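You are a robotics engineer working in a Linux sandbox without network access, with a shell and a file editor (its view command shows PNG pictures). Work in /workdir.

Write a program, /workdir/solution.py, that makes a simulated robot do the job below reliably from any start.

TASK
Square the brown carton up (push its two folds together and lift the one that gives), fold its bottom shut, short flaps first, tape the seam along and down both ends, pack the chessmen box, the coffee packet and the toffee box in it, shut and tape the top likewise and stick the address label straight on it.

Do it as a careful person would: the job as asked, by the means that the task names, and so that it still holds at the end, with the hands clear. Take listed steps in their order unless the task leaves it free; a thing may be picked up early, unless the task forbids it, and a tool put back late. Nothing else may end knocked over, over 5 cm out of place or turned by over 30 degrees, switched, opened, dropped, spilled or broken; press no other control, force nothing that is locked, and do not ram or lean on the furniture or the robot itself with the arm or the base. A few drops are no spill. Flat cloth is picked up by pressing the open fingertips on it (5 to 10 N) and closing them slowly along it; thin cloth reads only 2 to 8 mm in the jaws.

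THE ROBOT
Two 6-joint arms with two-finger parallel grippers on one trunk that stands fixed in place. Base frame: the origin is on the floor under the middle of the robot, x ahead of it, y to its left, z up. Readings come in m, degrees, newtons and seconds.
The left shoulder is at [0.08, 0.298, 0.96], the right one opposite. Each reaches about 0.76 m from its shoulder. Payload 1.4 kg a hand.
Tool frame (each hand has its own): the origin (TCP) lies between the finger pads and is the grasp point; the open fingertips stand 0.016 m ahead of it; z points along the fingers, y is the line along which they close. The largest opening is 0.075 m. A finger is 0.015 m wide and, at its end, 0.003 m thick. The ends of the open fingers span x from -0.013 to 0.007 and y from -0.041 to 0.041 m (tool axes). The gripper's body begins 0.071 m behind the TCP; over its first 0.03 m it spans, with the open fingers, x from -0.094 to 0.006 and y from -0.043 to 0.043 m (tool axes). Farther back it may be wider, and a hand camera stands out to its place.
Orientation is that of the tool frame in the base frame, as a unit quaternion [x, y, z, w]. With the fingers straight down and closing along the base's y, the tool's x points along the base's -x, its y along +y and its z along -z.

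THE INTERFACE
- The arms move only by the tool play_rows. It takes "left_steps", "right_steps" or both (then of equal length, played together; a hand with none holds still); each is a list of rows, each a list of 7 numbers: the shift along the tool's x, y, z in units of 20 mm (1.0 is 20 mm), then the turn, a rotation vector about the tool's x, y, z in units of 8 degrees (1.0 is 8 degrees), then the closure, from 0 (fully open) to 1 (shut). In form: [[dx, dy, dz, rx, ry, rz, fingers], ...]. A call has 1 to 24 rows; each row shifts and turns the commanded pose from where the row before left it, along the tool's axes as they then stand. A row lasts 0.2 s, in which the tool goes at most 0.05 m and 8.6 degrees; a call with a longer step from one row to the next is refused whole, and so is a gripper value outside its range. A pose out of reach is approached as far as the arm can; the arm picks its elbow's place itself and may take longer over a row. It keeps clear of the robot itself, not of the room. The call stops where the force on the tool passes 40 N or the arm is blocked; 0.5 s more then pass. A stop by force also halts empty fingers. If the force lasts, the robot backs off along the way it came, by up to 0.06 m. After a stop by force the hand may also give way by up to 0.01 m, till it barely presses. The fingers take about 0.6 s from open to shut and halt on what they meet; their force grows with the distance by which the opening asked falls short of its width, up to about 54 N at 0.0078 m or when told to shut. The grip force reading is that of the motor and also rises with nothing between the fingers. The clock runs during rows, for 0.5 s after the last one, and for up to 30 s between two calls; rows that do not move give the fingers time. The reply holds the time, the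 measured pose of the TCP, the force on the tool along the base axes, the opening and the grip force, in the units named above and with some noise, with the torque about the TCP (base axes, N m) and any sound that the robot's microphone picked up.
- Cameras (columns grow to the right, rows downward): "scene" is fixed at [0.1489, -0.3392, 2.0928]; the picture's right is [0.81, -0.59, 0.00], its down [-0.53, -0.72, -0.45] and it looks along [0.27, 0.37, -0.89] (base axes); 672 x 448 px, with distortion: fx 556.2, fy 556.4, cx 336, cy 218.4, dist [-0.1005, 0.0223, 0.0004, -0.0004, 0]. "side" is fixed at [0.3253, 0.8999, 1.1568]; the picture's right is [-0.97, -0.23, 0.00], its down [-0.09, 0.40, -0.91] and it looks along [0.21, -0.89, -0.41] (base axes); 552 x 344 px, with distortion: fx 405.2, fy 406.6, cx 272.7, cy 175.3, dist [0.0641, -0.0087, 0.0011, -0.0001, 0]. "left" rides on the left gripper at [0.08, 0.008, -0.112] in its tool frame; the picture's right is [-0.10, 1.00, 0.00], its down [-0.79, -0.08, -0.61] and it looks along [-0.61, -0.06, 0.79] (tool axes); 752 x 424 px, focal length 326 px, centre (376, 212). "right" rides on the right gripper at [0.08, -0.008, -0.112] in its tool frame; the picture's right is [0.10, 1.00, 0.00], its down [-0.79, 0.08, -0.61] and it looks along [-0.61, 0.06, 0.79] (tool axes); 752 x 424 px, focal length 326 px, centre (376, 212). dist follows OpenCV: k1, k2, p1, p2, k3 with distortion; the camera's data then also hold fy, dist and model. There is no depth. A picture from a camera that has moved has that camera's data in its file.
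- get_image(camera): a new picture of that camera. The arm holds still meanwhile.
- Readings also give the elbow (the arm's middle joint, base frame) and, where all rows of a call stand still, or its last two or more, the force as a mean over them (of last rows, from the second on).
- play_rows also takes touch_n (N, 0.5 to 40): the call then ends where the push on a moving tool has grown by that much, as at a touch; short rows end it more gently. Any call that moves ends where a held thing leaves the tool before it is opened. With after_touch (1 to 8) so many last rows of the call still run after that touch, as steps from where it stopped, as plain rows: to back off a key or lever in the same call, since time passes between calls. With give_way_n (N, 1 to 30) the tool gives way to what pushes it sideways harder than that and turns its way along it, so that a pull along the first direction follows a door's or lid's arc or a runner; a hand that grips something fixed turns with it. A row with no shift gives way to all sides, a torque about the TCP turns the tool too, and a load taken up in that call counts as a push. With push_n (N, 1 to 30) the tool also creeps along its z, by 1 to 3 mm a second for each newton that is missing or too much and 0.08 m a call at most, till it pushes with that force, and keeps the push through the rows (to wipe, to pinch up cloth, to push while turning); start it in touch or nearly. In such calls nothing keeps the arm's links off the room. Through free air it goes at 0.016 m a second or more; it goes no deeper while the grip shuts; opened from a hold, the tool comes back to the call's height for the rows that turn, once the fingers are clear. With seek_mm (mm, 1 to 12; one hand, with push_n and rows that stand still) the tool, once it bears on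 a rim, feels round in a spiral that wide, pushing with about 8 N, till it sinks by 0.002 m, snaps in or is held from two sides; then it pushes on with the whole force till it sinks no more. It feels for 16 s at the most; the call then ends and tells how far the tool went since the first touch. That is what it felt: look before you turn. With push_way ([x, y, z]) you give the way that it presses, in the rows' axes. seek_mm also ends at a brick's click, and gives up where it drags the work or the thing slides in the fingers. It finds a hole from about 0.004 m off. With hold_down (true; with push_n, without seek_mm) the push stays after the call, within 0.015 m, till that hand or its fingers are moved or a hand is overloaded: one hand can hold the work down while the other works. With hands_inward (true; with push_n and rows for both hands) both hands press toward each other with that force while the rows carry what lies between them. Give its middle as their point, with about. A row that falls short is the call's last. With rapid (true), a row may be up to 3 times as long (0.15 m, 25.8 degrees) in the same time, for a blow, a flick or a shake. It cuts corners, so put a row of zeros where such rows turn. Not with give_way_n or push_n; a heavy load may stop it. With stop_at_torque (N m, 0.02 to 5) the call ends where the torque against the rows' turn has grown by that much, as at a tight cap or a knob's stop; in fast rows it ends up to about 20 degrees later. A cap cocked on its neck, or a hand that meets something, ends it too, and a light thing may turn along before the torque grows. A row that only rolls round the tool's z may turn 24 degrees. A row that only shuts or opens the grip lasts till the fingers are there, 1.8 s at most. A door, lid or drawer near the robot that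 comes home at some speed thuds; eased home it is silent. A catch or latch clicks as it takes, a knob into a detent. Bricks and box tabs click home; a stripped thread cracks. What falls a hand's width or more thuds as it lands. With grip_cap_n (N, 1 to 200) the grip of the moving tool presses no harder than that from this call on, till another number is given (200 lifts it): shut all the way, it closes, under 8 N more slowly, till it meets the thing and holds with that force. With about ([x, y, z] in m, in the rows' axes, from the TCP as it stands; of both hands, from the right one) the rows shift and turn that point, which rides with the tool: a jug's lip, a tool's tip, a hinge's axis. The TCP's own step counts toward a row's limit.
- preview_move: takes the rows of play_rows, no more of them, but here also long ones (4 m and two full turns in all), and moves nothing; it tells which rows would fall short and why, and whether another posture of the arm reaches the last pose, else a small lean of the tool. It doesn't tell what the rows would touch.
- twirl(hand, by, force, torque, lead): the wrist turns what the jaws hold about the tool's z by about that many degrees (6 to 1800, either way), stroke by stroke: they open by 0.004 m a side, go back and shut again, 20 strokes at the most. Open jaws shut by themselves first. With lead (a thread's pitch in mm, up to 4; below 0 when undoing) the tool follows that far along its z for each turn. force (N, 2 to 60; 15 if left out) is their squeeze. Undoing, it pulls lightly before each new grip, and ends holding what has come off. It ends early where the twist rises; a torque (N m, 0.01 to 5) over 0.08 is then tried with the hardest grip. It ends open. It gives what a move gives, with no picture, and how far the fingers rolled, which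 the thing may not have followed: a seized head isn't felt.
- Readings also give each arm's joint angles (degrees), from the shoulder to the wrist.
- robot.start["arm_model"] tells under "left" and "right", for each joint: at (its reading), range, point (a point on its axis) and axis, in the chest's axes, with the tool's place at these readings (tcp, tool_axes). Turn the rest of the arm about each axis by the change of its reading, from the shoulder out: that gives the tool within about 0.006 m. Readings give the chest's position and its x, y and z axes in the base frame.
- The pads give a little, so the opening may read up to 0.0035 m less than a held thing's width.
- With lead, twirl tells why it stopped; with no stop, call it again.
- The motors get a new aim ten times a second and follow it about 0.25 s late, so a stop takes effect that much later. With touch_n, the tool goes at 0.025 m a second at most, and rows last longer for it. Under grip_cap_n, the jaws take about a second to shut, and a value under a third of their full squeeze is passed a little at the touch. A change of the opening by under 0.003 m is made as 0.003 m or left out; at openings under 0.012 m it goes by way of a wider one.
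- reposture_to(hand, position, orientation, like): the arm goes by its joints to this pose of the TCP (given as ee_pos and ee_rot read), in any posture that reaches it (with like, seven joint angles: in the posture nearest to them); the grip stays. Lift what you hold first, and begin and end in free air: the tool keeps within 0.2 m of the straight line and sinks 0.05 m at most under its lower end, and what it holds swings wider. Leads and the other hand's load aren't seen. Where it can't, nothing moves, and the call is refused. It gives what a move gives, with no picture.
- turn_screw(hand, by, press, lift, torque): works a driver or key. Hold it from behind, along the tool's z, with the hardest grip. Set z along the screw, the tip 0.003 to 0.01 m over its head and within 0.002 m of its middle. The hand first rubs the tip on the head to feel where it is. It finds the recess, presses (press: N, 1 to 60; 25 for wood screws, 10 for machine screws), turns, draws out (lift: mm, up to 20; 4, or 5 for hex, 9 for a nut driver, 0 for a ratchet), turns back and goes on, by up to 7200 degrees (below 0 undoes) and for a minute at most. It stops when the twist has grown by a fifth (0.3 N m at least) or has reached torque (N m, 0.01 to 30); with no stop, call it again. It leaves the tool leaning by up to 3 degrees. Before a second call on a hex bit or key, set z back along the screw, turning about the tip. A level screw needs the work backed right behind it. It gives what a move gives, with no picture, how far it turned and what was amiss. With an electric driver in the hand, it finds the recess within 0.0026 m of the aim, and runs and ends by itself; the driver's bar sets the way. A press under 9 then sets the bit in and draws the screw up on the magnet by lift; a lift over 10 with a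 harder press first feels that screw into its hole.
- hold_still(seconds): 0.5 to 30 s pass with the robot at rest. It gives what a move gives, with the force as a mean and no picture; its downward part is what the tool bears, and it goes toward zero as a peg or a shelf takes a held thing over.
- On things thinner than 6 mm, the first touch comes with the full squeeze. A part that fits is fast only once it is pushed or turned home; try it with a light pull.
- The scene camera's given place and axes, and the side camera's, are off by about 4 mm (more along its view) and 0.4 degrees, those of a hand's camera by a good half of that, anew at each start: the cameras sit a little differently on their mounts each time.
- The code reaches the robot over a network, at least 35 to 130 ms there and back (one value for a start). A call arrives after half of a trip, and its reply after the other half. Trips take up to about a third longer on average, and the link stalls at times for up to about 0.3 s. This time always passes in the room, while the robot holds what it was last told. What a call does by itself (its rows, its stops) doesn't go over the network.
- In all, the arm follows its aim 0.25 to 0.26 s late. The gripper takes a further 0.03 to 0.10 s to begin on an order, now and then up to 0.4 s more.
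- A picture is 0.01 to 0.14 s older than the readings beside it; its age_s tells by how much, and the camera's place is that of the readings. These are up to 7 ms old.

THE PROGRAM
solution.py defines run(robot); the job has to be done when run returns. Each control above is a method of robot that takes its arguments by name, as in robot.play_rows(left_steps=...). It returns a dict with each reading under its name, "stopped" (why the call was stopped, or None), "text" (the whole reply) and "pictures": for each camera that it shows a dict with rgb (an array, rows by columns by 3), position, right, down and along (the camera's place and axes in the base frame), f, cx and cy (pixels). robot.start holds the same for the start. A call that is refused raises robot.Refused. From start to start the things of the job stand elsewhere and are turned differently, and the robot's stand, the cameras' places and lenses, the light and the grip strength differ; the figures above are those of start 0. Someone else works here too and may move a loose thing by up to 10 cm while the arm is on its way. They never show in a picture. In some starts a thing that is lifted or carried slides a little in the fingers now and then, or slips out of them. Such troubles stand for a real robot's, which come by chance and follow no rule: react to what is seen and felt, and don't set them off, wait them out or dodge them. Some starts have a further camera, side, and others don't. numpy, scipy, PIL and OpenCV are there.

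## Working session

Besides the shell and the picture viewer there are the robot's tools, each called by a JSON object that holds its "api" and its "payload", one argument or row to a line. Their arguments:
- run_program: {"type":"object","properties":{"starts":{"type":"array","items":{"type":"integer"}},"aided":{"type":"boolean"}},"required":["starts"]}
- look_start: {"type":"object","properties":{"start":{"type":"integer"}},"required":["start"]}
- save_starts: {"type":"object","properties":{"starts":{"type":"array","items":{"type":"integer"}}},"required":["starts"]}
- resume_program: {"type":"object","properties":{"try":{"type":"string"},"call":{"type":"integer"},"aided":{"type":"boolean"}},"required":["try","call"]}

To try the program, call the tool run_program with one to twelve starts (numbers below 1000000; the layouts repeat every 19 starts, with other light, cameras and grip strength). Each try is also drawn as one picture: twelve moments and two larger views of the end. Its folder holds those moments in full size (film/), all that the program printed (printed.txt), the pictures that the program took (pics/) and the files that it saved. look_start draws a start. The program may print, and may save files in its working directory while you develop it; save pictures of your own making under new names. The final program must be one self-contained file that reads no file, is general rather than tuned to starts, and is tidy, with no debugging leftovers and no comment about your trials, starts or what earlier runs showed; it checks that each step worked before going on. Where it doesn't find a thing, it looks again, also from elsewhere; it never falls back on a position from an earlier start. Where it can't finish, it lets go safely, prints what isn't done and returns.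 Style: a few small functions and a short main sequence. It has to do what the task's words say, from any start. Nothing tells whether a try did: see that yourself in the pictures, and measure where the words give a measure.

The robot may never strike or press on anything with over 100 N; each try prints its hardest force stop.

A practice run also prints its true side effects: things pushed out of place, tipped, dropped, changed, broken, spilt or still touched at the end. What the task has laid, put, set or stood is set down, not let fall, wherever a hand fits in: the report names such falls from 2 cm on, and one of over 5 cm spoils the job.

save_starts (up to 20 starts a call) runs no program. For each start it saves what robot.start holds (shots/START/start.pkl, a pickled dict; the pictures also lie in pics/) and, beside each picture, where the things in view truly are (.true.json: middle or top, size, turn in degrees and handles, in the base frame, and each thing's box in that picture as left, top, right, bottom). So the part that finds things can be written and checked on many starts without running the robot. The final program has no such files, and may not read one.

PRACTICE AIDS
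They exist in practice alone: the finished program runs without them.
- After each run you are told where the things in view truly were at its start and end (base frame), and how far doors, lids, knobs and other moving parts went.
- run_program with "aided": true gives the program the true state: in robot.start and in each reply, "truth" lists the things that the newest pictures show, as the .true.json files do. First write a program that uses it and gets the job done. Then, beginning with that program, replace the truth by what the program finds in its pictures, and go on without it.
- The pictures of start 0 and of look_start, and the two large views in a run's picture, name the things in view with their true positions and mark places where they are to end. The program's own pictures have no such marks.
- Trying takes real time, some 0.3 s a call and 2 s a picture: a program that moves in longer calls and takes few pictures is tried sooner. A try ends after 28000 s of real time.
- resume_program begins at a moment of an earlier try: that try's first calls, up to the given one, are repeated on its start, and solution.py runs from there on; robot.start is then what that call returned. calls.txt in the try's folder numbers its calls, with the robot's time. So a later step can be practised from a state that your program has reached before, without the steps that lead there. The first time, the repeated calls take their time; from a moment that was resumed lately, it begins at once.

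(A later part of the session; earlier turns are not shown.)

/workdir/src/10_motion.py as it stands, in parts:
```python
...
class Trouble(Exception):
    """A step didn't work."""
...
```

```bash
cd /workdir && cat src/90_debug.py && cat tools/res.py tools/mk.sh tools/brief.sh
```

```text
import pickle
import sys
import time
import traceback

np.set_printoptions(precision=4, suppress=True, linewidth=200)


Body.force = lambda self, hand: np.array(self.now[hand + "_ft_force"])


def heading(T):
    return np.degrees(np.arctan2(T[1, 0], T[0, 0]))


def true_carton(T, last=None):
    """pose (z toward the true bottom), angle, folds of (true top, true bottom)."""
    sides = ("front", "right", "back", "left")
    angle = next((T[f"brown carton {s} wall"]["now"] for s in ("left", "right") if f"brown carton {s} wall" in T), 90)
    folds = [[T.get(f"brown carton {s} {e} flap", {}).get("now", last[2][k][i] if last else 0) for i, s in enumerate(sides)] for k, e in enumerate(("top", "bottom"))]
    M = Carton(np.eye(4), angle, *folds).boxes().mean(1)
    names = [n for s in sides for n in ("brown carton" if s == "front" else f"brown carton {s} wall", f"brown carton {s} top flap", f"brown carton {s} bottom flap")]
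    A, B = np.array([(m, T[n]["centre"]) for m, n in zip(M, names) if n in T]).transpose(1, 0, 2)
    R = Rot.align_vectors(B - B.mean(0), A - A.mean(0))[0].as_matrix()
    return pose(B.mean(0) - R @ A.mean(0), R), angle, folds


def truly(b, name, like=None):
    T = {t["name"]: t for t in getattr(b.robot, "truth", None) or []}
    if name == "carton" and sum("carton" in n for n in T) > 3:
        b.last = P, a, f = true_carton(T, getattr(b, "last", None))
        return Carton(P, a, *f).renamed(like.pose[:3, :3] if like else turn(Z, 50))
    t = T.get(dict(gun="red tape gun", label="address label").get(name, name))
    if t:
        thing = MODELS[name].moved(pose(t["centre"], turn(Z, t["yaw"] + 90 * (name == "label"))) @ pose((-0.093, -0.017, 0) if name == "gun" else (0, 0, 0)))
        thing.tilt = t.get("tilt")
        return thing


def report(room, name, thing, met, tries):
    b = room.body
    t = truly(b, name, thing)
    e = ""
    if t:
        e = f"err={((thing.pose - t.pose)[:3, 3] * 1000).round().astype(int)} {(heading(thing.pose) - heading(t.pose) + 90) % 180 - 90:.1f}" + (f" a{thing.angle - t.angle:.0f}" if name == "carton" else f" tilt {t.tilt}" * bool(t.tilt))
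    if met < 0.45 or name == "carton" or tries == 0 or (t and (np.linalg.norm((thing.pose - t.pose)[:3, 3]) > 0.008 or abs((heading(thing.pose) - heading(t.pose) + 90) % 180 - 90) > 4)):
      print(f"  see #{getattr(b.robot, 'n', 0)} {name[:6]} met={met:.2f}/{tries}", thing if name == "carton" else f"{thing.pose[:3, 3].round(3)} yaw={heading(thing.pose):.0f}", e)


def check(b, room, tag):
    if hasattr(b, "dry"):
        return b.dry(tag)
    for c in globals().get("CAMS", ()):
        b.picture(c)
    lag = lambda h: np.round((at(b.tool(h), TIP * Z) - at(b.goal[h].T, TIP * Z)) * 1000).astype(int)
    print(f" {tag} #{b.robot.n}", tag not in ("gripped", "put") and truly(b, "carton", room.things.get("carton")) or "", *[f"| {h[0]} {lag(h)} {apart(b.tool(h), b.goal[h].T)[1]:.0f}d F={b.force(h).round().astype(int)} o={b.opening(h) * 1000:.1f}" for h in HANDS if apart(b.goal[h].T, REST[h])[0] > 0.02 and (h in room.held or not room.held)], b.now.get("heard", "")[:30])


_check = check


def check(b, room, tag):
    _check(b, room, tag)
    if tag in ("down", "flap 1") and (room.packed or tag == "down") and not hasattr(b, "dry") and truly(b, "carton"):
        c = truly(b, "carton", room.things["carton"])
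        print("    inside", *[f"{t['name'][:4]} {(at(inv(c.pose), t['centre']) * 1000).round().astype(int)} y{(t['yaw'] - heading(c.pose) + 90) % 180 - 90:.0f} t{t.get('tilt')}" for t in b.robot.truth if t["name"] in GOODS and np.linalg.norm(t["centre"] - c.pose[:3, 3]) < 0.1])


def troubled(b, room):
    print("   at", "/".join(f"{f.name}" for f in traceback.extract_tb(sys.exc_info()[2])[1:]), f"#{b.robot.n}", [round(b.opening(h) * 1000, 1) for h in HANDS], b.heard[-30:])
    b.troubles = getattr(b, "troubles", 0) + 1
    if b.troubles > globals().get("TROUBLES", 12):
        raise RuntimeError("enough")


def true_roller(b, c):
    C = truly(b, "carton", c)
    for t in b.robot.truth or []:
        if "gun" in t["name"] and C:
            h = t["handles"][0]
            m, h = at(inv(up(C.pose, TOP)), [t["centre"], h["centre"] if isinstance(h, dict) else h])
            z = complex(*(m - h)[::2]) / complex(0.093, -0.017)
            p = complex(*m[::2]) + z / abs(z) * complex(0.231 - 0.093, 0.05)
            return f"true {p.real * 1000:.0f} {(h[1] + (m - h)[1] * 2.48) * 1000:.0f} {p.imag * 1000:.0f} s{np.degrees(np.angle(-z)):.0f} c{(at(inv(c.pose), C.pose[:3, 3]) * 1000).round().astype(int)}"
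    return ""


def rolled(b, c, grip):
    if not hasattr(b, "dry"):
        P = at(inv(c.pose) @ b.tool("left") @ inv(grip), ROLLER) - TOP * Z
        print(f"  roller #{b.robot.n}", (P * 1000).round().astype(int), (b.force("left") @ c.pose[:3, :3]).round().astype(int), true_roller(b, c), f"o={b.opening('left') * 1000:.1f}", b.now.get("heard", "")[:40])
        for k in globals().get("CAMS", ()):
            b.picture(k)


class Logged:
    """Counts and records the calls."""

    def __init__(self, robot, first=0):
        self.robot, self.start, self.Refused, self.n, self.log, self.truth = robot, robot.start, robot.Refused, first, [], None
        self.states = {}

    def __getattr__(self, name):
        def call(**k):
            self.states[self.n] = pickle.dumps(snapshot(*self.owner, None))
            r = getattr(self.robot, name)(**k)
            self.n += 1
            self.truth = (self.truth or []) * (name == "get_image") + (r.get("truth") or [])
            self.log.append(dict(n=self.n, name=name, args={a: v for a, v in k.items() if "steps" not in a}, **{a: v for a, v in r.items() if a not in ("pictures", "text")}))
            return r
        return call


def plain(v):
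    if isinstance(v, (Thing, Carton, Step, Arm)):
        return ("object", type(v).__name__, plain(vars(v)))
    return {k: plain(x) for k, x in v.items()} if isinstance(v, dict) else type(v)(map(plain, v)) if isinstance(v, (list, tuple)) else v


def revive(v):
    if isinstance(v, tuple) and len(v) == 3 and isinstance(v[0], str) and v[0] == "object":
        o = object.__new__(globals()[v[1]])
        vars(o).update(revive(v[2]))
        return o
    return {k: revive(x) for k, x in v.items()} if isinstance(v, dict) else type(v)(map(revive, v)) if isinstance(v, (list, tuple)) else v


def snapshot(b, room, k):
    s = plain(dict(k=k, n=b.robot.n, body={a: v for a, v in vars(b).items() if a not in ("robot", "now")}, room={a: v for a, v in vars(room).items() if a != "body"}))
    try:
        pickle.dumps(s)
        return s
    except Exception as e:
        print("no snapshot", e)


def mark(b, room, k, text):
    print(f"== {k} {text} #{getattr(b.robot, 'n', 0)} t={b.now['time']:.0f} cpu={time.process_time():.0f}")
    if not hasattr(b, "dry"):
        pickle.dump(snapshot(b, room, k), open(f"state{k}.pkl", "wb"))


final_run = run


def run(robot):
    state, last = None, 99
    if "STATES" in globals():
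        now = robot.start if "time" in robot.start else robot.hold_still(seconds=0.5)
        _, raw, last = min(STATES, key=lambda s: abs(s[0] - now["time"]))
        state = revive(pickle.loads(raw))
        state["n"] += now is not robot.start
    robot = Logged(robot, state["n"] if state else 0)
    if state:
        b = object.__new__(Body)
        vars(b).update({"clamped": {}, "astray": set(), **state["body"]}, robot=robot, now=now)
    else:
        b = Body(robot)
    room = Room(b)
    vars(room).update(state["room"] if state else {})
    robot.owner = b, room
    try:
        if "test" in globals():
            test(b, room)
        else:
            work(b, room, state["k"] if state else 0, last)
    except Exception:
        print("".join(l[:150] + "\n" for l in traceback.format_exc().split("\n") if "~~" not in l and "^^" not in l))
    pickle.dump(robot.log, open("log.pkl", "wb"))
    pickle.dump({**robot.states, robot.n: pickle.dumps(snapshot(b, room, None))}, open("states.pkl", "wb"))
    print(" " * 3000)
"""res.py TRY:K[:LAST] ... [extra.py]: solution that resumes at step K of whichever of these tries it is started in. K may be cCALL,STEP."""
import sys,pickle,glob,subprocess
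out=[]; extra=[a for a in sys.argv[1:] if a.endswith('.py')]
for a in sys.argv[1:]:
    if a in extra: continue
    t,k,*last=a.split(':'); d=glob.glob(f'/workdir/runs/{t}')[0]
    if k[0]=='c':
        n,k=(k[1:].split(',')+['0'])[:2]; st=pickle.loads(pickle.load(open(d+'/states.pkl','rb'))[int(n)]); st['k']=int(k)
    else: st=pickle.load(open(f'{d}/state{k}.pkl','rb'))
    r=[r for r in pickle.load(open(d+'/log.pkl','rb')) if r['n']<=st['n'] and 'left_ee_pos' in r][-1]
    out.append((r['time'],pickle.dumps(st),int(last[0]) if last else 99)); print(t,'call',st['n'],r['time'])
open('/tmp/state.py','w').write(f'\nSTATES={out!r}\n')
subprocess.run(['/workdir/tools/mk.sh','/tmp/state.py',*extra])
#!/bin/bash
cd /workdir; cat src/*.py "$@" > solution.py; python3 -m py_compile solution.py
#!/bin/bash
# brief.sh RUNPREFIX [context lines] : steps and troubles only
for d in /workdir/runs/$1*; do echo "#### $(basename $d)"; grep -v "roller #" $d/printed.txt | sed 's/  */ /g; s/ (the readings are.*//; s/the force on the tool passed its limit/force/; s/ z=[-0-9.]*//; s/un=\[0 0 0 0\] //; s/un=\[90 90 90 90\] //' | grep -B${2:-0} -E "^Trouble|^ at |^Not done|^[A-Za-z]*Error|label off|hangs" --no-group-separator | cut -c1-170 | uniq -c | sed 's/^ *1 //' | head -${3:-40}; grep "^==" $d/printed.txt | tail -1; done
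```

```bash
cd /workdir && for f in runs/{09,10,11}*/printed.txt; do n=$(grep -c "^Trouble.*left the tool" $f); if [ $n -gt 0 ]; then echo "$f: $n | $(grep -A1 '^Trouble.*left the tool' $f | grep ' at ' | cut -c1-90 | tr '\n' ';')"; fi; done; ls runs/{09,10,11}* -d | wc -l; tail -30 runs/115_start175/calls.txt | cut -c1-150
```

```text
runs/091_start138/printed.txt: 2 |    at step/make_room/shift/put/travel/swing/play #106 [50.7, 22.6] ;   at step/seal/tape/travel/swing/play #581 [0.0, 74.9] snapthud;
runs/091_start141/printed.txt: 1 |    at pack/shift/put/travel/swing/play #359 [74.9, 23.6] snap;
runs/091_start150/printed.txt: 1 |    at pack/stow/pick/move/play #374 [36.5, 75.0] snap;
runs/107_start144/printed.txt: 1 |    at pack/shift/put/travel/swing/play #581 [75.0, 26.6] snap;
runs/108_start144/printed.txt: 1 |    at pack/stow/travel/swing/play #547 [37.5, 75.0] snap;
runs/109_start156/printed.txt: 3 | 
runs/110_start165/printed.txt: 1 | 
runs/110_start167/printed.txt: 1 | 
runs/110_start183/printed.txt: 1 | 
runs/115_start175/printed.txt: 1 | 
runs/115_start204/printed.txt: 1 | 
76
720 1164.2 s play_rows
721 1164.3 s get_image
722 1164.4 s get_image
723 1164.6 s get_image
724 1164.7 s get_image
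725 1165.8 s play_rows
726 1165.9 s get_image
727 1166.0 s get_image
728 1166.2 s get_image
729 1166.3 s get_image
730 1167.0 s get_image
731 1167.1 s get_image
732 1167.2 s get_image
733 1167.4 s get_image
734 1172.3 s play_rows
735 1172.4 s get_image
736 1177.9 s play_rows
737 1180.5 s play_rows
738 1180.6 s get_image
739 1185.1 s play_rows
740 1190.4 s play_rows
741 1190.5 s get_image
742 1196.1 s play_rows
743 1199.3 s play_rows
744 1199.3 s get_image
745 1202.2 s play_rows
746 1202.3 s get_image
747 1202.4 s get_image
748 1202.6 s get_image
749 1202.7 s get_image
```

```bash
cd /workdir && cat src/25_gun.py src/70_places.py src/45_fold.py; ls runs/115_start175/pics | tail -70 | tr '\n' ' '
```

```text
def disc(radius, z, n):
    """So many boxes, laid across each other, that together are nearly round."""
    half = radius * np.tan(np.pi / 2 / n)
    return np.array([block((-radius, radius), (-half, half), z) @ turn(Z, 180 * k / n) for k in range(n)])


ROLLER, ROLL, RADIUS = np.array([0.231, -0.033, 0]), np.array([0.128, 0.027, 0]), 0.012
GUN = [block((-0.06, 0.064), (-0.0105, 0.0105), (-0.014, 0.014)), *(ROLL + disc(0.0515, (-0.026, 0.027), 5)), ROLLER + block((-0.06, 0.012), (-0.012, 0.026), (-0.029, 0.026))]


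def gun_grip(lean, facing=1):
    """The tool's pose in the gun's frame, with its camera toward the nose or (facing -1) away from it."""
    return tip((0.055 if facing > 0 else 0.005 + 0.001 * lean, 0, -0.019), turn(Y, -lean) @ aim(-Z, facing * X))


def brick(size, colour):
    return Thing(pose((0, 0, TABLE + size[2] / 2)), (CUBE - 0.5) * size, colour)


GOODS = {"chessmen box": brick((0.125, 0.055, 0.042), "wood"), "coffee packet": brick((0.105, 0.056, 0.04), "red"), "toffee box": brick((0.09, 0.05, 0.034), "blue")}
LYING = aim(-X, -Y)
MODELS = {"carton": Carton(pose((0, 0, TABLE + 0.0063), LYING), 2), "gun": Thing(pose((0, 0, TABLE + 0.029)), GUN, "warm", 6),
          "label": Thing(pose((0, 0, TABLE + 0.075)), block((-0.057, 0.057), (-0.038, 0.038), (0, 0.0003)), "white"), **GOODS}
FEEDER = block((-0.033, 0.085), (-0.06, 0.06), (-0.075, -0.001))


def reserve(room, name, ideal, spans, poses, skip, yaws=(0,), overhang=0.05):
    """Choose a place near the ideal one where this footprint has room and the hands reach these poses(place)."""
    ways = poses(np.eye(4))
    places = [pose(ideal[:3, 3]) @ T @ pose(R=ideal[:3, :3]) for T in grid(range(-5, 11), range(-7, 14), yaws)]
    options = [({h: T @ w for h, w in ways.items()}, 1.5 * effort(T, ideal), footprint(T, *spans)) for T in places]
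    room.places[name] = require(room.choose(options, skip, 0.075, lambda place: room.spare(place, skip, overhang) > 0.01), f"there is no {name} place")
    print("place", name, room.places[name].pose[:2, 3], round(heading(room.places[name].pose)), room.ease)  # dbg
    return room.places[name].pose


def working_poses(T):
    ways = dict(left=[], right=[at_ends(set_on(Carton(T), T).pose, away=0.025)[1].T])
    for c in (set_on(Carton(T), T), set_on(Carton(T, under=SHUT), T)):
        ways["left"] += [on_far_flap(c, 8).T, on_left_flap(c, -20).T, *roller_approach(c), roller(c, TAPING, -0.1, RADIUS, 72).T, roller(c, TAPING, END + 0.04, -0.04, 55).T,
                         roller(c, TAPING, END + 0.012, RADIUS, 45).T]
        ways["right"] += [astride(c, 100).T, holder(c, -0.02), *sidestep(c)]
    return ways


def lying_poses(T):
    lying = set_on(Carton(T), T @ spun(X, 90))
    left, right = at_ends(lying.pose, away=0.025)
    return dict(left=[left.T], right=[right.T, *scoop(lying.renamed(turn(Z, -90) @ LYING))])


def packing_poses(T):
    c = set_on(Carton(T, under=SHUT), T)
    return dict(left=[lowered(c, GOODS["chessmen box"], *p) for p in ((0, 0.21), (0, 0.14), (ACROSS[0], 0), (ACROSS[1], 0))], right=[c.flap(0) @ HOLD])


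def plan_places(b, room):
    """Decide where the carton is squared, shut, laid on its side and packed."""
    loose = ("carton", "gun", *(name for name in GOODS if grips_on(room, name)))
    work = reserve(room, "work", pose((0.4, 0.13, 0), turn(Z, 48)), [((-0.12, 0.12), (-0.085, 0.085)), ((-0.175, 0.175), (-0.03, 0.03))], working_poses, loose, (0, -4))
    reserve(room, "lying", pose(work[:3, 3] + (0.04, -0.02, -TABLE), turn(Z, 103)), [((-0.14, 0.14), (-0.07, 0.13))], lying_poses, loose, (-6, 0, 6, 12), 0.1)
    reserve(room, "packing", pose((-0.02, 0.13, -TABLE)) @ work, [((-0.12, 0.12), (-0.085, 0.085))], packing_poses, loose, overhang=0.07)
    room.places["flat"] = squaring_place(room, loose)[2]


def make_room(b, room):
    """Clear the carton's places, and move goods from where it would later stand in the way of the hands."""
    def aside(ways, good, margin=0.025, least=3):
        later = room.besides(**{"carton": set_on(Carton(np.eye(4), under=SHUT), room.places["packing"].pose), name: good})
        return min(between(good, place.solid()) for place in room.places.values()) > margin and len(ways(later, name)) >= least

    park_gun(b, room)
    for name in unpacked(room):
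        if aside(grips_on, room.things[name], 0.005, 2):
            continue
        if grips_on(room, name):
            require(shift(b, room, name, ANYWHERE, partial(aside, grips_on)) or aside(grips_on, room.things[name], 0, 0), f"there is no place for the {name}")
        elif not aside(touches_on, room.things[name], 0.005, 2):
            fetch(b, room, name, partial(aside, touches_on))


def pusher(carton, side, fold, along, R, finger=0.0, out=0.058):
    """A fingertip that pushes on the outside of a flap; R is in the carton's axes."""
    flap = carton.flap(side, fold)
    T = tip(at(flap, (along, -CARD - 0.003, out)), carton.pose[:3, :3] @ R, (0.002, finger, TIP - 0.002))
    return Step(T, (6, 4)[side % 2] * ramp(fold, -1, 10) * flap[:3, 1])


def on_far_flap(carton, fold):
    R = leaning(0, np.interp(fold, (0, 90, 170), (0, 15, 30)), np.interp(fold, (30, 90), (-28, -8)))
    return pusher(carton, 1, fold, np.interp(fold, (32, 52, 90), (-0.053, -0.04, -0.005)), R)


def on_left_flap(carton, fold):
    return pusher(carton, 2, fold, 0.075, leaning(-90, np.interp(fold, (-20, 20), (40, 50))))


def astride(carton, fold):
    """The right hand, open around its long flap, with the inner finger on the near short flap."""
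    return pusher(carton, 3, fold, 0.065, HOLD[:3, :3], out=0.05)


def holder(carton, along, aside=-0.005):
    """The right hand's pose with a fingertip on each shut flap."""
    return carton.pose @ tip((along, aside, TOP), leaning(52, 59), (0.007, 0, TIP))


def bracing(step, push, axis):
    """A step of the hand that holds the carton, with most of the other hand's push along an axis taken up."""
    return Step(step.T, step.wrench[:3] - 0.75 * (push.wrench[:3] @ axis) * axis)


def fold_far(b, room):
    """The left hand starts the far short flap in its jaws and then creases it so far in that it stays level."""
    c = room.things["carton"]
    upright, aside = c.flap(0, 0) @ HOLD, c.flap(0, -12) @ HOLD
    folds = np.linspace(8, (165 if c.under[0] < 45 else 156) + 8 * (c.over[1] > 60), 17)
    if c.over[1] < 25:
        way = [c.flap(1, a) @ on_flap(-0.005, 0.053, 38, 1) for a in np.linspace(c.over[1], 57, 6)]
        b.closure["left"] = 0.3
        room.travel("left", back(way[0], 0.05), keep=0.02)
        b.move(left=way[0], speed=0.08)
        clamp(b, "left", CARD)
        b.move(left=way, right=[blend(upright, aside, s) for s in np.linspace(0, 1, 6)], spin=25)
        b.wait(4)
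        c.over[1] = 30
        b.move(left=way[3], right=upright)
        b.grip("left", 0.6, 2)
        b.move(left=back(way[3], 0.05), speed=0.1)
    b.closure["left"] = 1
    way = [on_far_flap(c, a) for a in folds]
    room.travel("left", way[0].T, keep=0.02)
    c.over[1] = 88
    held = [bracing(Step(blend(upright, aside, ramp(a, 80, 120))), push, c.pose[:3, 0]) for a, push in zip(folds, way)]
    for part in (slice(9), slice(9, None)):
        b.move(left=way[part], right=held[part], speed=0.07)
        check(b, room, "flap 1")
        if (b.lag("left") - b.lag("right")) @ c.pose[:3, 0] > 0.02:
            c.over[1] = 16
            b.move(left=way[0].T, right=upright, speed=0.07)
            raise Trouble("the far short flap jams")
    b.wait(10)
    b.move(left=[way[-3].T, way[-6].T, back(way[-7].T, 0.1)], right=[aside, upright], speed=0.1)


def fold_near(b, room):
    """The left hand creases the near short flap; the right one holds it down until the left long flap lies over it."""
    c = room.things["carton"]
    way = [pusher(c, 3, a, -0.025, leaning(-90, np.interp(a, (30, 90), (45, 27)), np.interp(a, (30, 90), (0, -20)))) for a in range(-20, 101, 10)]
    room.travel("left", up(way[0].T, 0.03), keep=0.02)
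    c.over[3] = 55
    b.move(left=way, speed=0.07)
    check(b, room, "flap 3")
    b.move(left=back(way[-3].T, 0.1))
    way = [on_left_flap(c, a) for a in range(-20, 91, 10)]
    room.travel("left", way[0].T, keep=0.02)
    b.closure["right"] = 0.63
    b.move(right=c.flap(0, 0) @ pose(0.012 * Y) @ HOLD, speed=0.03)
    b.move(right=[up(astride(c, 20).T, 0.01), astride(c, 20).T, astride(c, 40).T] + [astride(c, a) for a in range(60, 101, 10)], speed=0.08)
    check(b, room, "astride")
    held = [bracing(astride(c, 100), push, c.pose[:3, 1]) for push in way]
    b.move(left=way[:9], right=held[:9], speed=0.07)
    check(b, room, "started")
    if (b.lag("left") - b.lag("right")) @ c.pose[:3, 1] > 0.028:
        b.move(left=way[0], right=held[0], speed=0.07)
        raise Trouble("the long flap catches on a short one")
    c.over[2:] = 50, 80
    b.move(left=way[9:], right=held[9:], speed=0.07)
    check(b, room, "flap 2")
    b.move(left=[s.T for s in way[:4:-1]], speed=0.1)


def fold_long(b, room):
    """The left hand presses its long flap down, the right one folds the other and then holds both."""
    c = room.things["carton"]
    way = [pusher(c, 2, a, -0.085, leaning(-95, 55)).T for a in range(30, 91, 15)]
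    b.closure["left"] = 1
    room.travel("left", way[0], keep=0.01)
    c.over[1:] = 90
    b.move(left=way + [Step(way[-1], -15 * Z)], speed=0.1)
    check(b, room, "again")
    if c.over[0] < 15:
        way = [c.flap(0, a) @ on_flap(-0.055, 0.053, -58, -1) for a in range(0, 51, 10)]
        b.move(right=[c.flap(0, 0) @ pose(0.012 * Y * (b.closure["right"] < 1)) @ HOLD, way[0]], speed=0.08)
        clamp(b, "right", CARD)
        b.move(right=way, spin=25)
        c.over[0] = 26
        b.move(right=way[3])
        b.grip("right", 0.6, 2)
        b.move(right=pose(0.04 * c.flap(0, 30)[:3, 2]) @ way[3])
    way = [pusher(c, 0, a, np.interp(a, (40, 90), (0.06, 0.07)), leaning(np.interp(a, (20, 90), (25, 52)), 57), finger=-0.039) for a in range(0, 91, 15)]
    b.closure["right"] = 0
    room.travel("right", up(way[0].T, 0.03), keep=0.008)
    c.over[0] = 90
    b.move(right=way + [Step(holder(c, 0.04), -18 * Z)], speed=0.07)
    b.move(left=back(b.goal["left"].T, 0.08))
    check(b, room, "shut")


def fold(b, room):
    """Fold the standing carton's upper end shut, short flaps first. The right hand stays on it."""
    if room.things["carton"].over[0] < 15:
        bring(b, room, room.places["work"].pose)
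        hold(b, room)
    if room.things["carton"].over[2] < 30:
        fold_far(b, room)
        fold_near(b, room)
    fold_long(b, room)
730_right.json 730_right.png 731_left.json 731_left.png 732_side.json 732_side.png 734_scene.json 734_scene.png 735_right.json 735_right.png 736_left.json 736_left.png 737_side.json 737_side.png 738_scene.json 738_scene.png 739_right.json 739_right.png 740_left.json 740_left.png 741_side.json 741_side.png 743_left.json 743_left.png 746_left.json 746_left.png 749_right.json 749_right.png 752_right.json 752_right.png 754_scene.json 754_scene.png 755_right.json 755_right.png 756_left.json 756_left.png 757_side.json 757_side.png 759_scene.json 759_scene.png 760_right.json 760_right.png 761_left.json 761_left.png 762_side.json 762_side.png 763_scene.json 763_scene.png 764_right.json 764_right.png 765_left.json 765_left.png 766_side.json 766_side.png 768_left.json 768_left.png 771_left.json 771_left.png 774_right.json 774_right.png 777_right.json 777_right.png 779_scene.json 779_scene.png 780_right.json 780_right.png 781_left.json 781_left.png 782_side.json 782_side.png 
```

```bash
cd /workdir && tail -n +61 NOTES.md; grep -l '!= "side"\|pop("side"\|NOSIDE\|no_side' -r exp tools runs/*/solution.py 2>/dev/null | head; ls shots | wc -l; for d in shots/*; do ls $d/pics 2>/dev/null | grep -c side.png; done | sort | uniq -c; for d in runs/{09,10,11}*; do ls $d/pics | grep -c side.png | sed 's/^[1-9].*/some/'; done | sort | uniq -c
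```

```text
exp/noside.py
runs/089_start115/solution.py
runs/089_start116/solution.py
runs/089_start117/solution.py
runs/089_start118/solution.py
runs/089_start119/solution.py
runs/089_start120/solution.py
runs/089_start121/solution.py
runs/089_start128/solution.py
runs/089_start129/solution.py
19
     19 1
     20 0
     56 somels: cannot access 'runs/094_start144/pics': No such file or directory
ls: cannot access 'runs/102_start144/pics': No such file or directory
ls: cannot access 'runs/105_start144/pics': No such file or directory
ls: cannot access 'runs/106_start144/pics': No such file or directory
```

```bash
cd /workdir && cat src/50_tape.py src/40_handle.py
```

```text
END = LONG / 2 + CARD + RADIUS
TAPING = gun_grip(10)
CARRYING = [gun_grip(lean, -1) for lean in (35, 25, 45, 15, 5, -3)] + [gun_grip(lean) for lean in (10, 20, 0)]


def roller(carton, grip, x, z, slope, force=(0, 0, 0)):
    """The gun's roller on the line of the seam, at a height over the shut flaps. When steep, it leans away from the right arm."""
    T = carton.pose @ tip((x, 0, z + TOP), turn(X, -3 * ramp(slope, 70, 84)) @ turn(Y, -slope) @ aim(Y, -X), ROLLER)
    return Step(T @ grip, carton.pose[:3, :3] @ force, at(inv(grip), ROLLER))


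def roller_approach(carton):
    """The left hand's way from over the carton to before its near end, well away from the right arm."""
    way = (-0.09, 0.04, 0.055, 70), (-END - 0.025, 0.02, 0.03, 80), (-END - 0.025, 0, -0.02, 84)
    return [roller(carton.moved(carton.pose @ pose(y * Y)), TAPING, x, z, slope).T for x, y, z, slope in way]


def sidestep(carton):
    """The right hand's way off the seam."""
    return [up(holder(carton, along, aside), z) for along, aside, z in ((0.04, -0.005, 0.008), (0.025, -0.05, 0.015), (-0.05, -0.125, 0.03))]


def move_gun(b, room, places, then=lambda T: [], fits=None):
    """The left hand lays the gun on one of these places, from where it can go on to the poses then(place)."""
    def grips_at(gun):
        return [grip for grip in CARRYING if room.choose([({"left": from_above(grip, gun.pose)}, 0, True)], ("gun", "fingers"), 0.055)]

    if not grips_at(room.things["gun"]):
        fetch(b, room, "gun", lambda gun: len(grips_at(gun)) > 1)
    gun = room.things["gun"]
    options = [({"left": from_above(grip, T, gun.pose) + then(T)}, 0.2 * effort(T, gun.pose) + 0.05 * k, (grip, T)) for k, grip in enumerate(grips_at(gun)) for T in places]
    grip, T = require(room.choose(options, ("gun", "fingers"), 0.055, fits and (lambda option: fits(gun.moved(option[1])))), "the tape gun can't be moved")
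    pick(b, room, "left", "gun", grip)
    put(b, room, "left", T)
    find(b, room, "gun")


def park_gun(b, room):
    """Lay the gun out of the carton's way and so that the left hand can take it for taping."""
    def clear(gun):
        return room.besides(**room.places).spare(gun, ("gun",), 0.09) / 0.08

    gun = room.things["gun"]
    if not room.choose([({"left": from_above(TAPING, gun.pose)}, 0, gun)], ("gun", "fingers"), 0.055, clear):
        places = [T @ MODELS["gun"].pose for T in grid(range(20, 45, 3), range(48, 79, 3), range(-70, 1, 10))]
        move_gun(b, room, places, partial(from_above, TAPING), clear)


def actual_grip(view, tool):
    """How the gun sits in the left hand, from the rims of its hub and its roll in that hand's picture."""
    rims = ROLL + disc(0.0368, (0.0247, 0.025), 12), ROLL + disc(0.0525, (0.0242, 0.0245), 12)
    view.hidden[:] = False
    x, met = fit([view] * 2, [view.score("red"), view.score("warm")], lambda x: [view.local(at(tool @ nudge(x) @ inv(TAPING), rim)) for rim in rims],
                 np.array([0.008, 0.0005, 0.005, 0.5, 6, 0.5]), (0.016, 0.012, 0.008, 0.004, 0.002, 0.001))
    print("   gun in hand", (x * [1e3, 1e3, 1e3, 1, 1, 1]).round(1), round(met, 2))  # dbg
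    require(met > 0.5 and abs(x[4]) < 9 and abs(x[0]) < 0.018, "the tape gun has slid in the fingers")
    return TAPING @ inv(nudge(x))


def lead_roller(b, carton, grip, *way, speed=0.03, rest=0):
    """Draw the roller through these points and tell where it has got to."""
    b.move(left=[roller(carton, grip, *point) for point in way], speed=speed, rest=rest)
    rolled(b, carton, grip)  # dbg
    return at(inv(carton.pose) @ b.tool("left") @ inv(grip), ROLLER) - TOP * Z


def tape_near_end(draw):
    """Roll up the near wall, lead the roller over the edge against the tape's pull and press it on the flaps."""
    draw((-END - 0.02, -0.043, 84), (-END, -0.043, 84), (-END, -0.043, 84, 6 * X), rest=3)
    draw((-END, -0.008, 84, 5.5 * X))
    draw((-END, -0.002, 84, 2 * X), (0.005 - END, RADIUS + 0.005, 80, X))
    x = -0.09
    for _ in range(6):
        lag = -0.09 - draw((x, RADIUS + 0.002, 75, 0.5 * X))[0]
        if lag < 0.005:
            return require(draw((x, RADIUS, 75, -12 * Z))[2] > -0.01, "the roller is off the carton")
        x += lag
    raise Trouble("the tape gun is stuck")


def tape_far_end(b, draw):
    """Keep the roller pressed down until it drops off the edge, roll down the wall and tilt the blade into the tape."""
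    require(any(draw((x, RADIUS, 48, (0.5, 0, -7)))[2] < 0 for x in (0.13, 0.14, 0.15, 0.16)), "the roller doesn't pass the edge")
    wall = draw((END + 0.022, -0.005, 44), (END + 0.02, -0.027, 40), (END + 0.004, -0.027, 40), (END + 0.004, -0.027, 40, -5 * X), rest=1)[0]
    draw((wall - 0.001, -0.027, 40, -6 * X), (wall - 0.001, -0.035, 40, -6 * X))
    whole = "snap" not in b.heard
    draw((wall - 0.001, -0.047, 40, -6 * X))
    b.heard = ""
    for slope in range(49, 66, 4):
        draw((wall - 0.001, -0.047, slope, -6 * X))
        if "snap" in b.heard:
            break
    draw((wall + 0.005, -0.047, slope), (END + 0.04, -0.04, 55))
    require("snap" in b.heard, "the tape isn't cut")
    require(whole, "the tape has torn")


def bare_spots(views, carton):
    """How many places along the seam and down its ends show plain card."""
    spots = [((x, 0, TOP), Z) for x in np.arange(-0.095, 0.1, 0.005)] + [((end * (LONG / 2 + CARD), 0, TOP - z), end * X) for end in (-1, 1) for z in (0.018, 0.024, 0.03)]
    middles, normals = np.moveaxis(spots, 1, 0)
    points, contrasts = at(carton.pose, middles[:, None] + np.outer((-0.011, 0.011, -0.045, 0.045), Y)), []
    for view in views:
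        rays = at(inv(carton.pose), view.pose[:3, 3]) - middles
        facing = (rays * normals).sum(1) > 0.35 * np.linalg.norm(rays, axis=1)
        contrasts.append(np.where(facing, sample(view.score("tape"), view.project(points)) @ (0.5, 0.5, -0.5, -0.5), np.nan))
    print("   tape", (100 * np.nan_to_num(np.fmax.reduce(contrasts), nan=0.99)[[*range(0, 39, 4), *range(39, 45)]]).astype(int))  # dbg
    return (np.fmax.reduce(contrasts) < 0.05).sum()


def tape(b, room):
    """The left hand draws the gun up the near end, along the seam and down the far end; the right hand holds the carton."""
    rest(b, room, "left")
    c = find(b, room, "carton")
    pick(b, room, "left", "gun", TAPING)
    room.travel("left", roller_approach(c)[0], keep=0.02)
    b.move(left=roller_approach(c), speed=0.1, rest=1)
    draw = partial(lead_roller, b, c, actual_grip(View(b, "left"), b.tool("left")))
    tape_near_end(draw)
    b.heard = ""
    b.move(right=sidestep(c), speed=0.1)
    draw((-0.02, RADIUS, 62, (0.5, 0, -12)), (0.09, RADIUS, 50, (0.5, 0, -12)), speed=0.04)
    require("rip" in b.heard, "no tape comes off the roll")
    b.move(right=[up(holder(c, -0.02), 0.03), holder(c, -0.02), Step(holder(c, -0.02), -18 * Z)], speed=0.1)
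    draw((0.1, RADIUS, 48, (0.5, 0, -7)))
    tape_far_end(b, draw)
    room.sealed = True
    b.move(right=[b.goal["right"].T, up(b.goal["right"].T, 0.04)])
    rest(b, room, "right")
    put(b, room, "left", room.things["gun"].pose)
    rest(b, room, "left")


def seal(b, room):
    """Shut and tape the carton's upper end, and see that the tape has no gap."""
    if not room.sealed:
        fold(b, room)
        tape(b, room)
    views = look(b)
    room.sealed = bare_spots(views, confirm(b, room, "carton", views)) < 2
    require(room.sealed, "the tape has a gap")


HOLD = on_flap(-0.03, 0.055, -52, -1)
TILT = 24


def low_way(room, carton, goal, hands):
    """Poses of the carton on a low way to the goal that clears the other things and along which the hands(pose) reach."""
    def clear(way):
        return min(distances((LATTICE @ carton.moved(T).boxes()).reshape(-1, 3), others).min() for T in way[1:-1]) / 0.025

    others, options = np.concatenate([thing.solid() for name, thing in room.things.items() if name not in ("carton", "table")]), []
    for lift, x, y in product((0.025, 0.06, 0.095), (0, -0.03, 0.03), (0, 0.025, 0.05, -0.025)):
        way = [set_on(carton, pose(np.sin(np.pi * s) ** 0.5 * np.array([x, y, 0])) @ blend(carton.pose, goal, s), lift).pose for s in np.linspace(0, 1, 9)]
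        options.append(({hand: [hands(T)[hand] for T in way] for hand in hands(goal)}, 4 * lift + 2 * np.hypot(x, y), way))
    way = room.choose(options, ("carton",), 0, clear, least=-9)
    print("   low way", next(k for k, o in enumerate(options) if o[2] is way), room.ease)  # dbg
    return way


def hold(b, room, hand="right", side=0, grip=HOLD):
    """Take the carton by an open flap."""
    b.closure[hand] = 0.4
    room.travel(hand, back(room.things["carton"].flap(side) @ grip, 0.06), keep=0.02, rest=1)
    T = confirm(b, room, "carton").flap(side) @ grip
    b.move(**{hand: [back(T, 0.05), T]}, speed=0.08)
    clamp(b, hand, CARD)
    check(b, room, "held")


def release(b, room, hand):
    let_go(b, room, hand, 0.035)
    b.move(**{hand: back(b.goal[hand].T, 0.06)}, rest=1)
    return find(b, room, "carton")


def slide(b, room, goal, force):
    """Slide the carton to a pose by a fingertip of each free hand on its upper face."""
    carton = room.things["carton"]
    top = np.r_[carton.pose[:2, 3], carton.boxes()[..., 2].max()]
    sides = dict(left=0) if room.held else dict(left=0.075, right=-0.075)
    drag(b, room, "carton", goal, {hand: at(inv(carton.pose), top + y * Y) for hand, y in sides.items()}, force)


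def flap_grips(carton, goal):
    """Options for taking the carton all or part of the way to the goal by an open flap."""
    for share, hand, side, skew, facing in product((1, 0.5, 0.25), HANDS, np.flatnonzero(carton.over < 15), (52, 30, 10, -15), (-1, 1)):
        T, grip = blend(carton.pose, goal, share), on_flap(0.03 * facing * (1 - side % 2), 0.055, skew * facing, facing)
        poses = [back(c.flap(side) @ grip, d) for c in (carton, carton.moved(T)) for d in (0.06, 0)]
        yield {hand: poses}, 2 * (1 - share) + side % 2 / 3 + abs(skew - 45) / 200, (hand, side, grip, T)


def bring(b, room, place):
    """Slide the carton to a pose, by one of its flaps if a hand can take one."""
    for _ in range(4):
        carton = room.things["carton"] = room.things["carton"].renamed(place[:3, :3])
        goal = set_on(carton, place).pose
        if effort(goal, carton.pose) < 0.065:
            return
        chosen = room.choose(flap_grips(carton, goal), ("carton",), 0.045)
        if not chosen:
            slide(b, room, goal, 5)
            continue
        hand, side, grip, T = chosen
        print("  bring", hand, side, carton, "->", T[:2, 3].round(3), room.ease)  # dbg
        rest(b, room, HANDS[hand == "left"])
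        hold(b, room, hand, side, grip)
        room.things["carton"] = room.things["carton"].moved(T)
        end = room.things["carton"].flap(side) @ grip
        b.move(**{hand: pose(0.007 * unit((end - b.goal[hand].T)[:3, 3] * (1, 1, 0))) @ end}, speed=0.08)
        release(b, room, hand)
        rest(b, room, hand)


def scoop(lying):
    """The right hand's poses before and on the upper flap of the lying carton."""
    T = lying.flap(2, 0) @ pose(0.065 * Z) @ spun(X, TILT) @ pose(-0.065 * Z) @ HOLD
    return [back(T, 0.06), T]


def stand(b, room):
    """Lift the lying carton by its upper flap and stand it on its far end."""
    room.sealed = False
    if room.things["carton"].stands():
        return
    room.things["carton"] = room.things["carton"].renamed(LYING)
    if not room.choose([({"right": scoop(room.things["carton"])}, 0, True)], ("carton",), 0.05, least=0.1):
        bring(b, room, room.homes["carton"])
    b.closure["right"] = 0.35
    room.travel("right", scoop(room.things["carton"])[0], keep=0.015, rest=1)
    carton = confirm(b, room, "carton")
    edge = carton.flap(0, under=True) @ pose((0, -CARD, FLAP * (carton.under[0] < 45)))
    tipped = [edge @ spun(X, t) @ inv(edge) @ carton.pose for t in np.linspace(0, TILT, 4)]
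    grip, goal = inv(carton.pose) @ carton.flap(2, 0) @ HOLD, set_on(carton, room.places["work"].pose @ spun(Z, 180))
    way = low_way(room, carton.moved(tipped[-1]), goal.pose, lambda T: {"right": T @ grip})
    b.move(right=scoop(carton), speed=0.06)
    b.grip("right", 0.8, 2)
    b.move(right=[tip(at(T @ grip, TIP * Z), b.goal["right"].T[:3, :3]) for T in tipped], speed=0.08)
    clamp(b, "right", CARD)
    room.things["carton"] = goal.renamed(room.places["work"].pose[:3, :3])
    b.move(right=[T @ grip for T in way], speed=0.1, spin=25)
    b.move(right=goal.pose @ grip, speed=0.04)
    check(b, room, "stood")
    release(b, room, "right")
    room.places.pop("flat", None)


def at_ends(T, force=0.0, away=0.0):
    """The left and the right fingertip on the end walls of a carton in this pose."""
    axle, end = np.array([0, 0.035, 0.008]), (LONG / 2 + CARD + 0.002 + away) * X
    pivot = aim(Z, T[:3, 0]) @ turn(X, 40 * T[2, 2] - 15) @ leaning(0, 51) @ turn(Z, -35 * T[2, 2])
    return Step(T @ tip(axle + end, leaning(-90, 70, -26)), -force * T[:3, 0]), Step(tip(at(T, axle - end), pivot), force * T[:3, 0])


def lay(b, room):
    """Take the standing carton between both hands and roll it onto its side: the left one drives, the right one is the pivot."""
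    if not room.things["carton"].stands():
        return
    bring(b, room, room.places["work"].pose)
    b.closure.update(left=1, right=1)
    for hand, step in zip(HANDS, at_ends(room.things["carton"].pose, away=0.025)):
        room.travel(hand, step.T, keep=0.02, rest=1)
    carton = confirm(b, room, "carton")
    goal = set_on(carton, room.places["lying"].pose @ spun(X, 90))
    way = low_way(room, carton, goal.pose, lambda T: {hand: step.T for hand, step in zip(HANDS, at_ends(T))})
    b.pair([at_ends(carton.pose, away=0.02), at_ends(carton.pose), at_ends(carton.pose, 10)], speed=0.04)
    check(b, room, "squeezed")
    room.things["carton"] = goal.renamed(LYING)
    room.homes["carton"] = room.things["carton"].pose
    b.pair([at_ends(T, 10) for T in way], speed=0.1, spin=30)
    check(b, room, "turned")
    b.pair([at_ends(goal.pose, 10), at_ends(goal.pose), at_ends(goal.pose, away=0.025)], speed=0.04)
    rest(b, room, "left")
    find(b, room, "carton")
```

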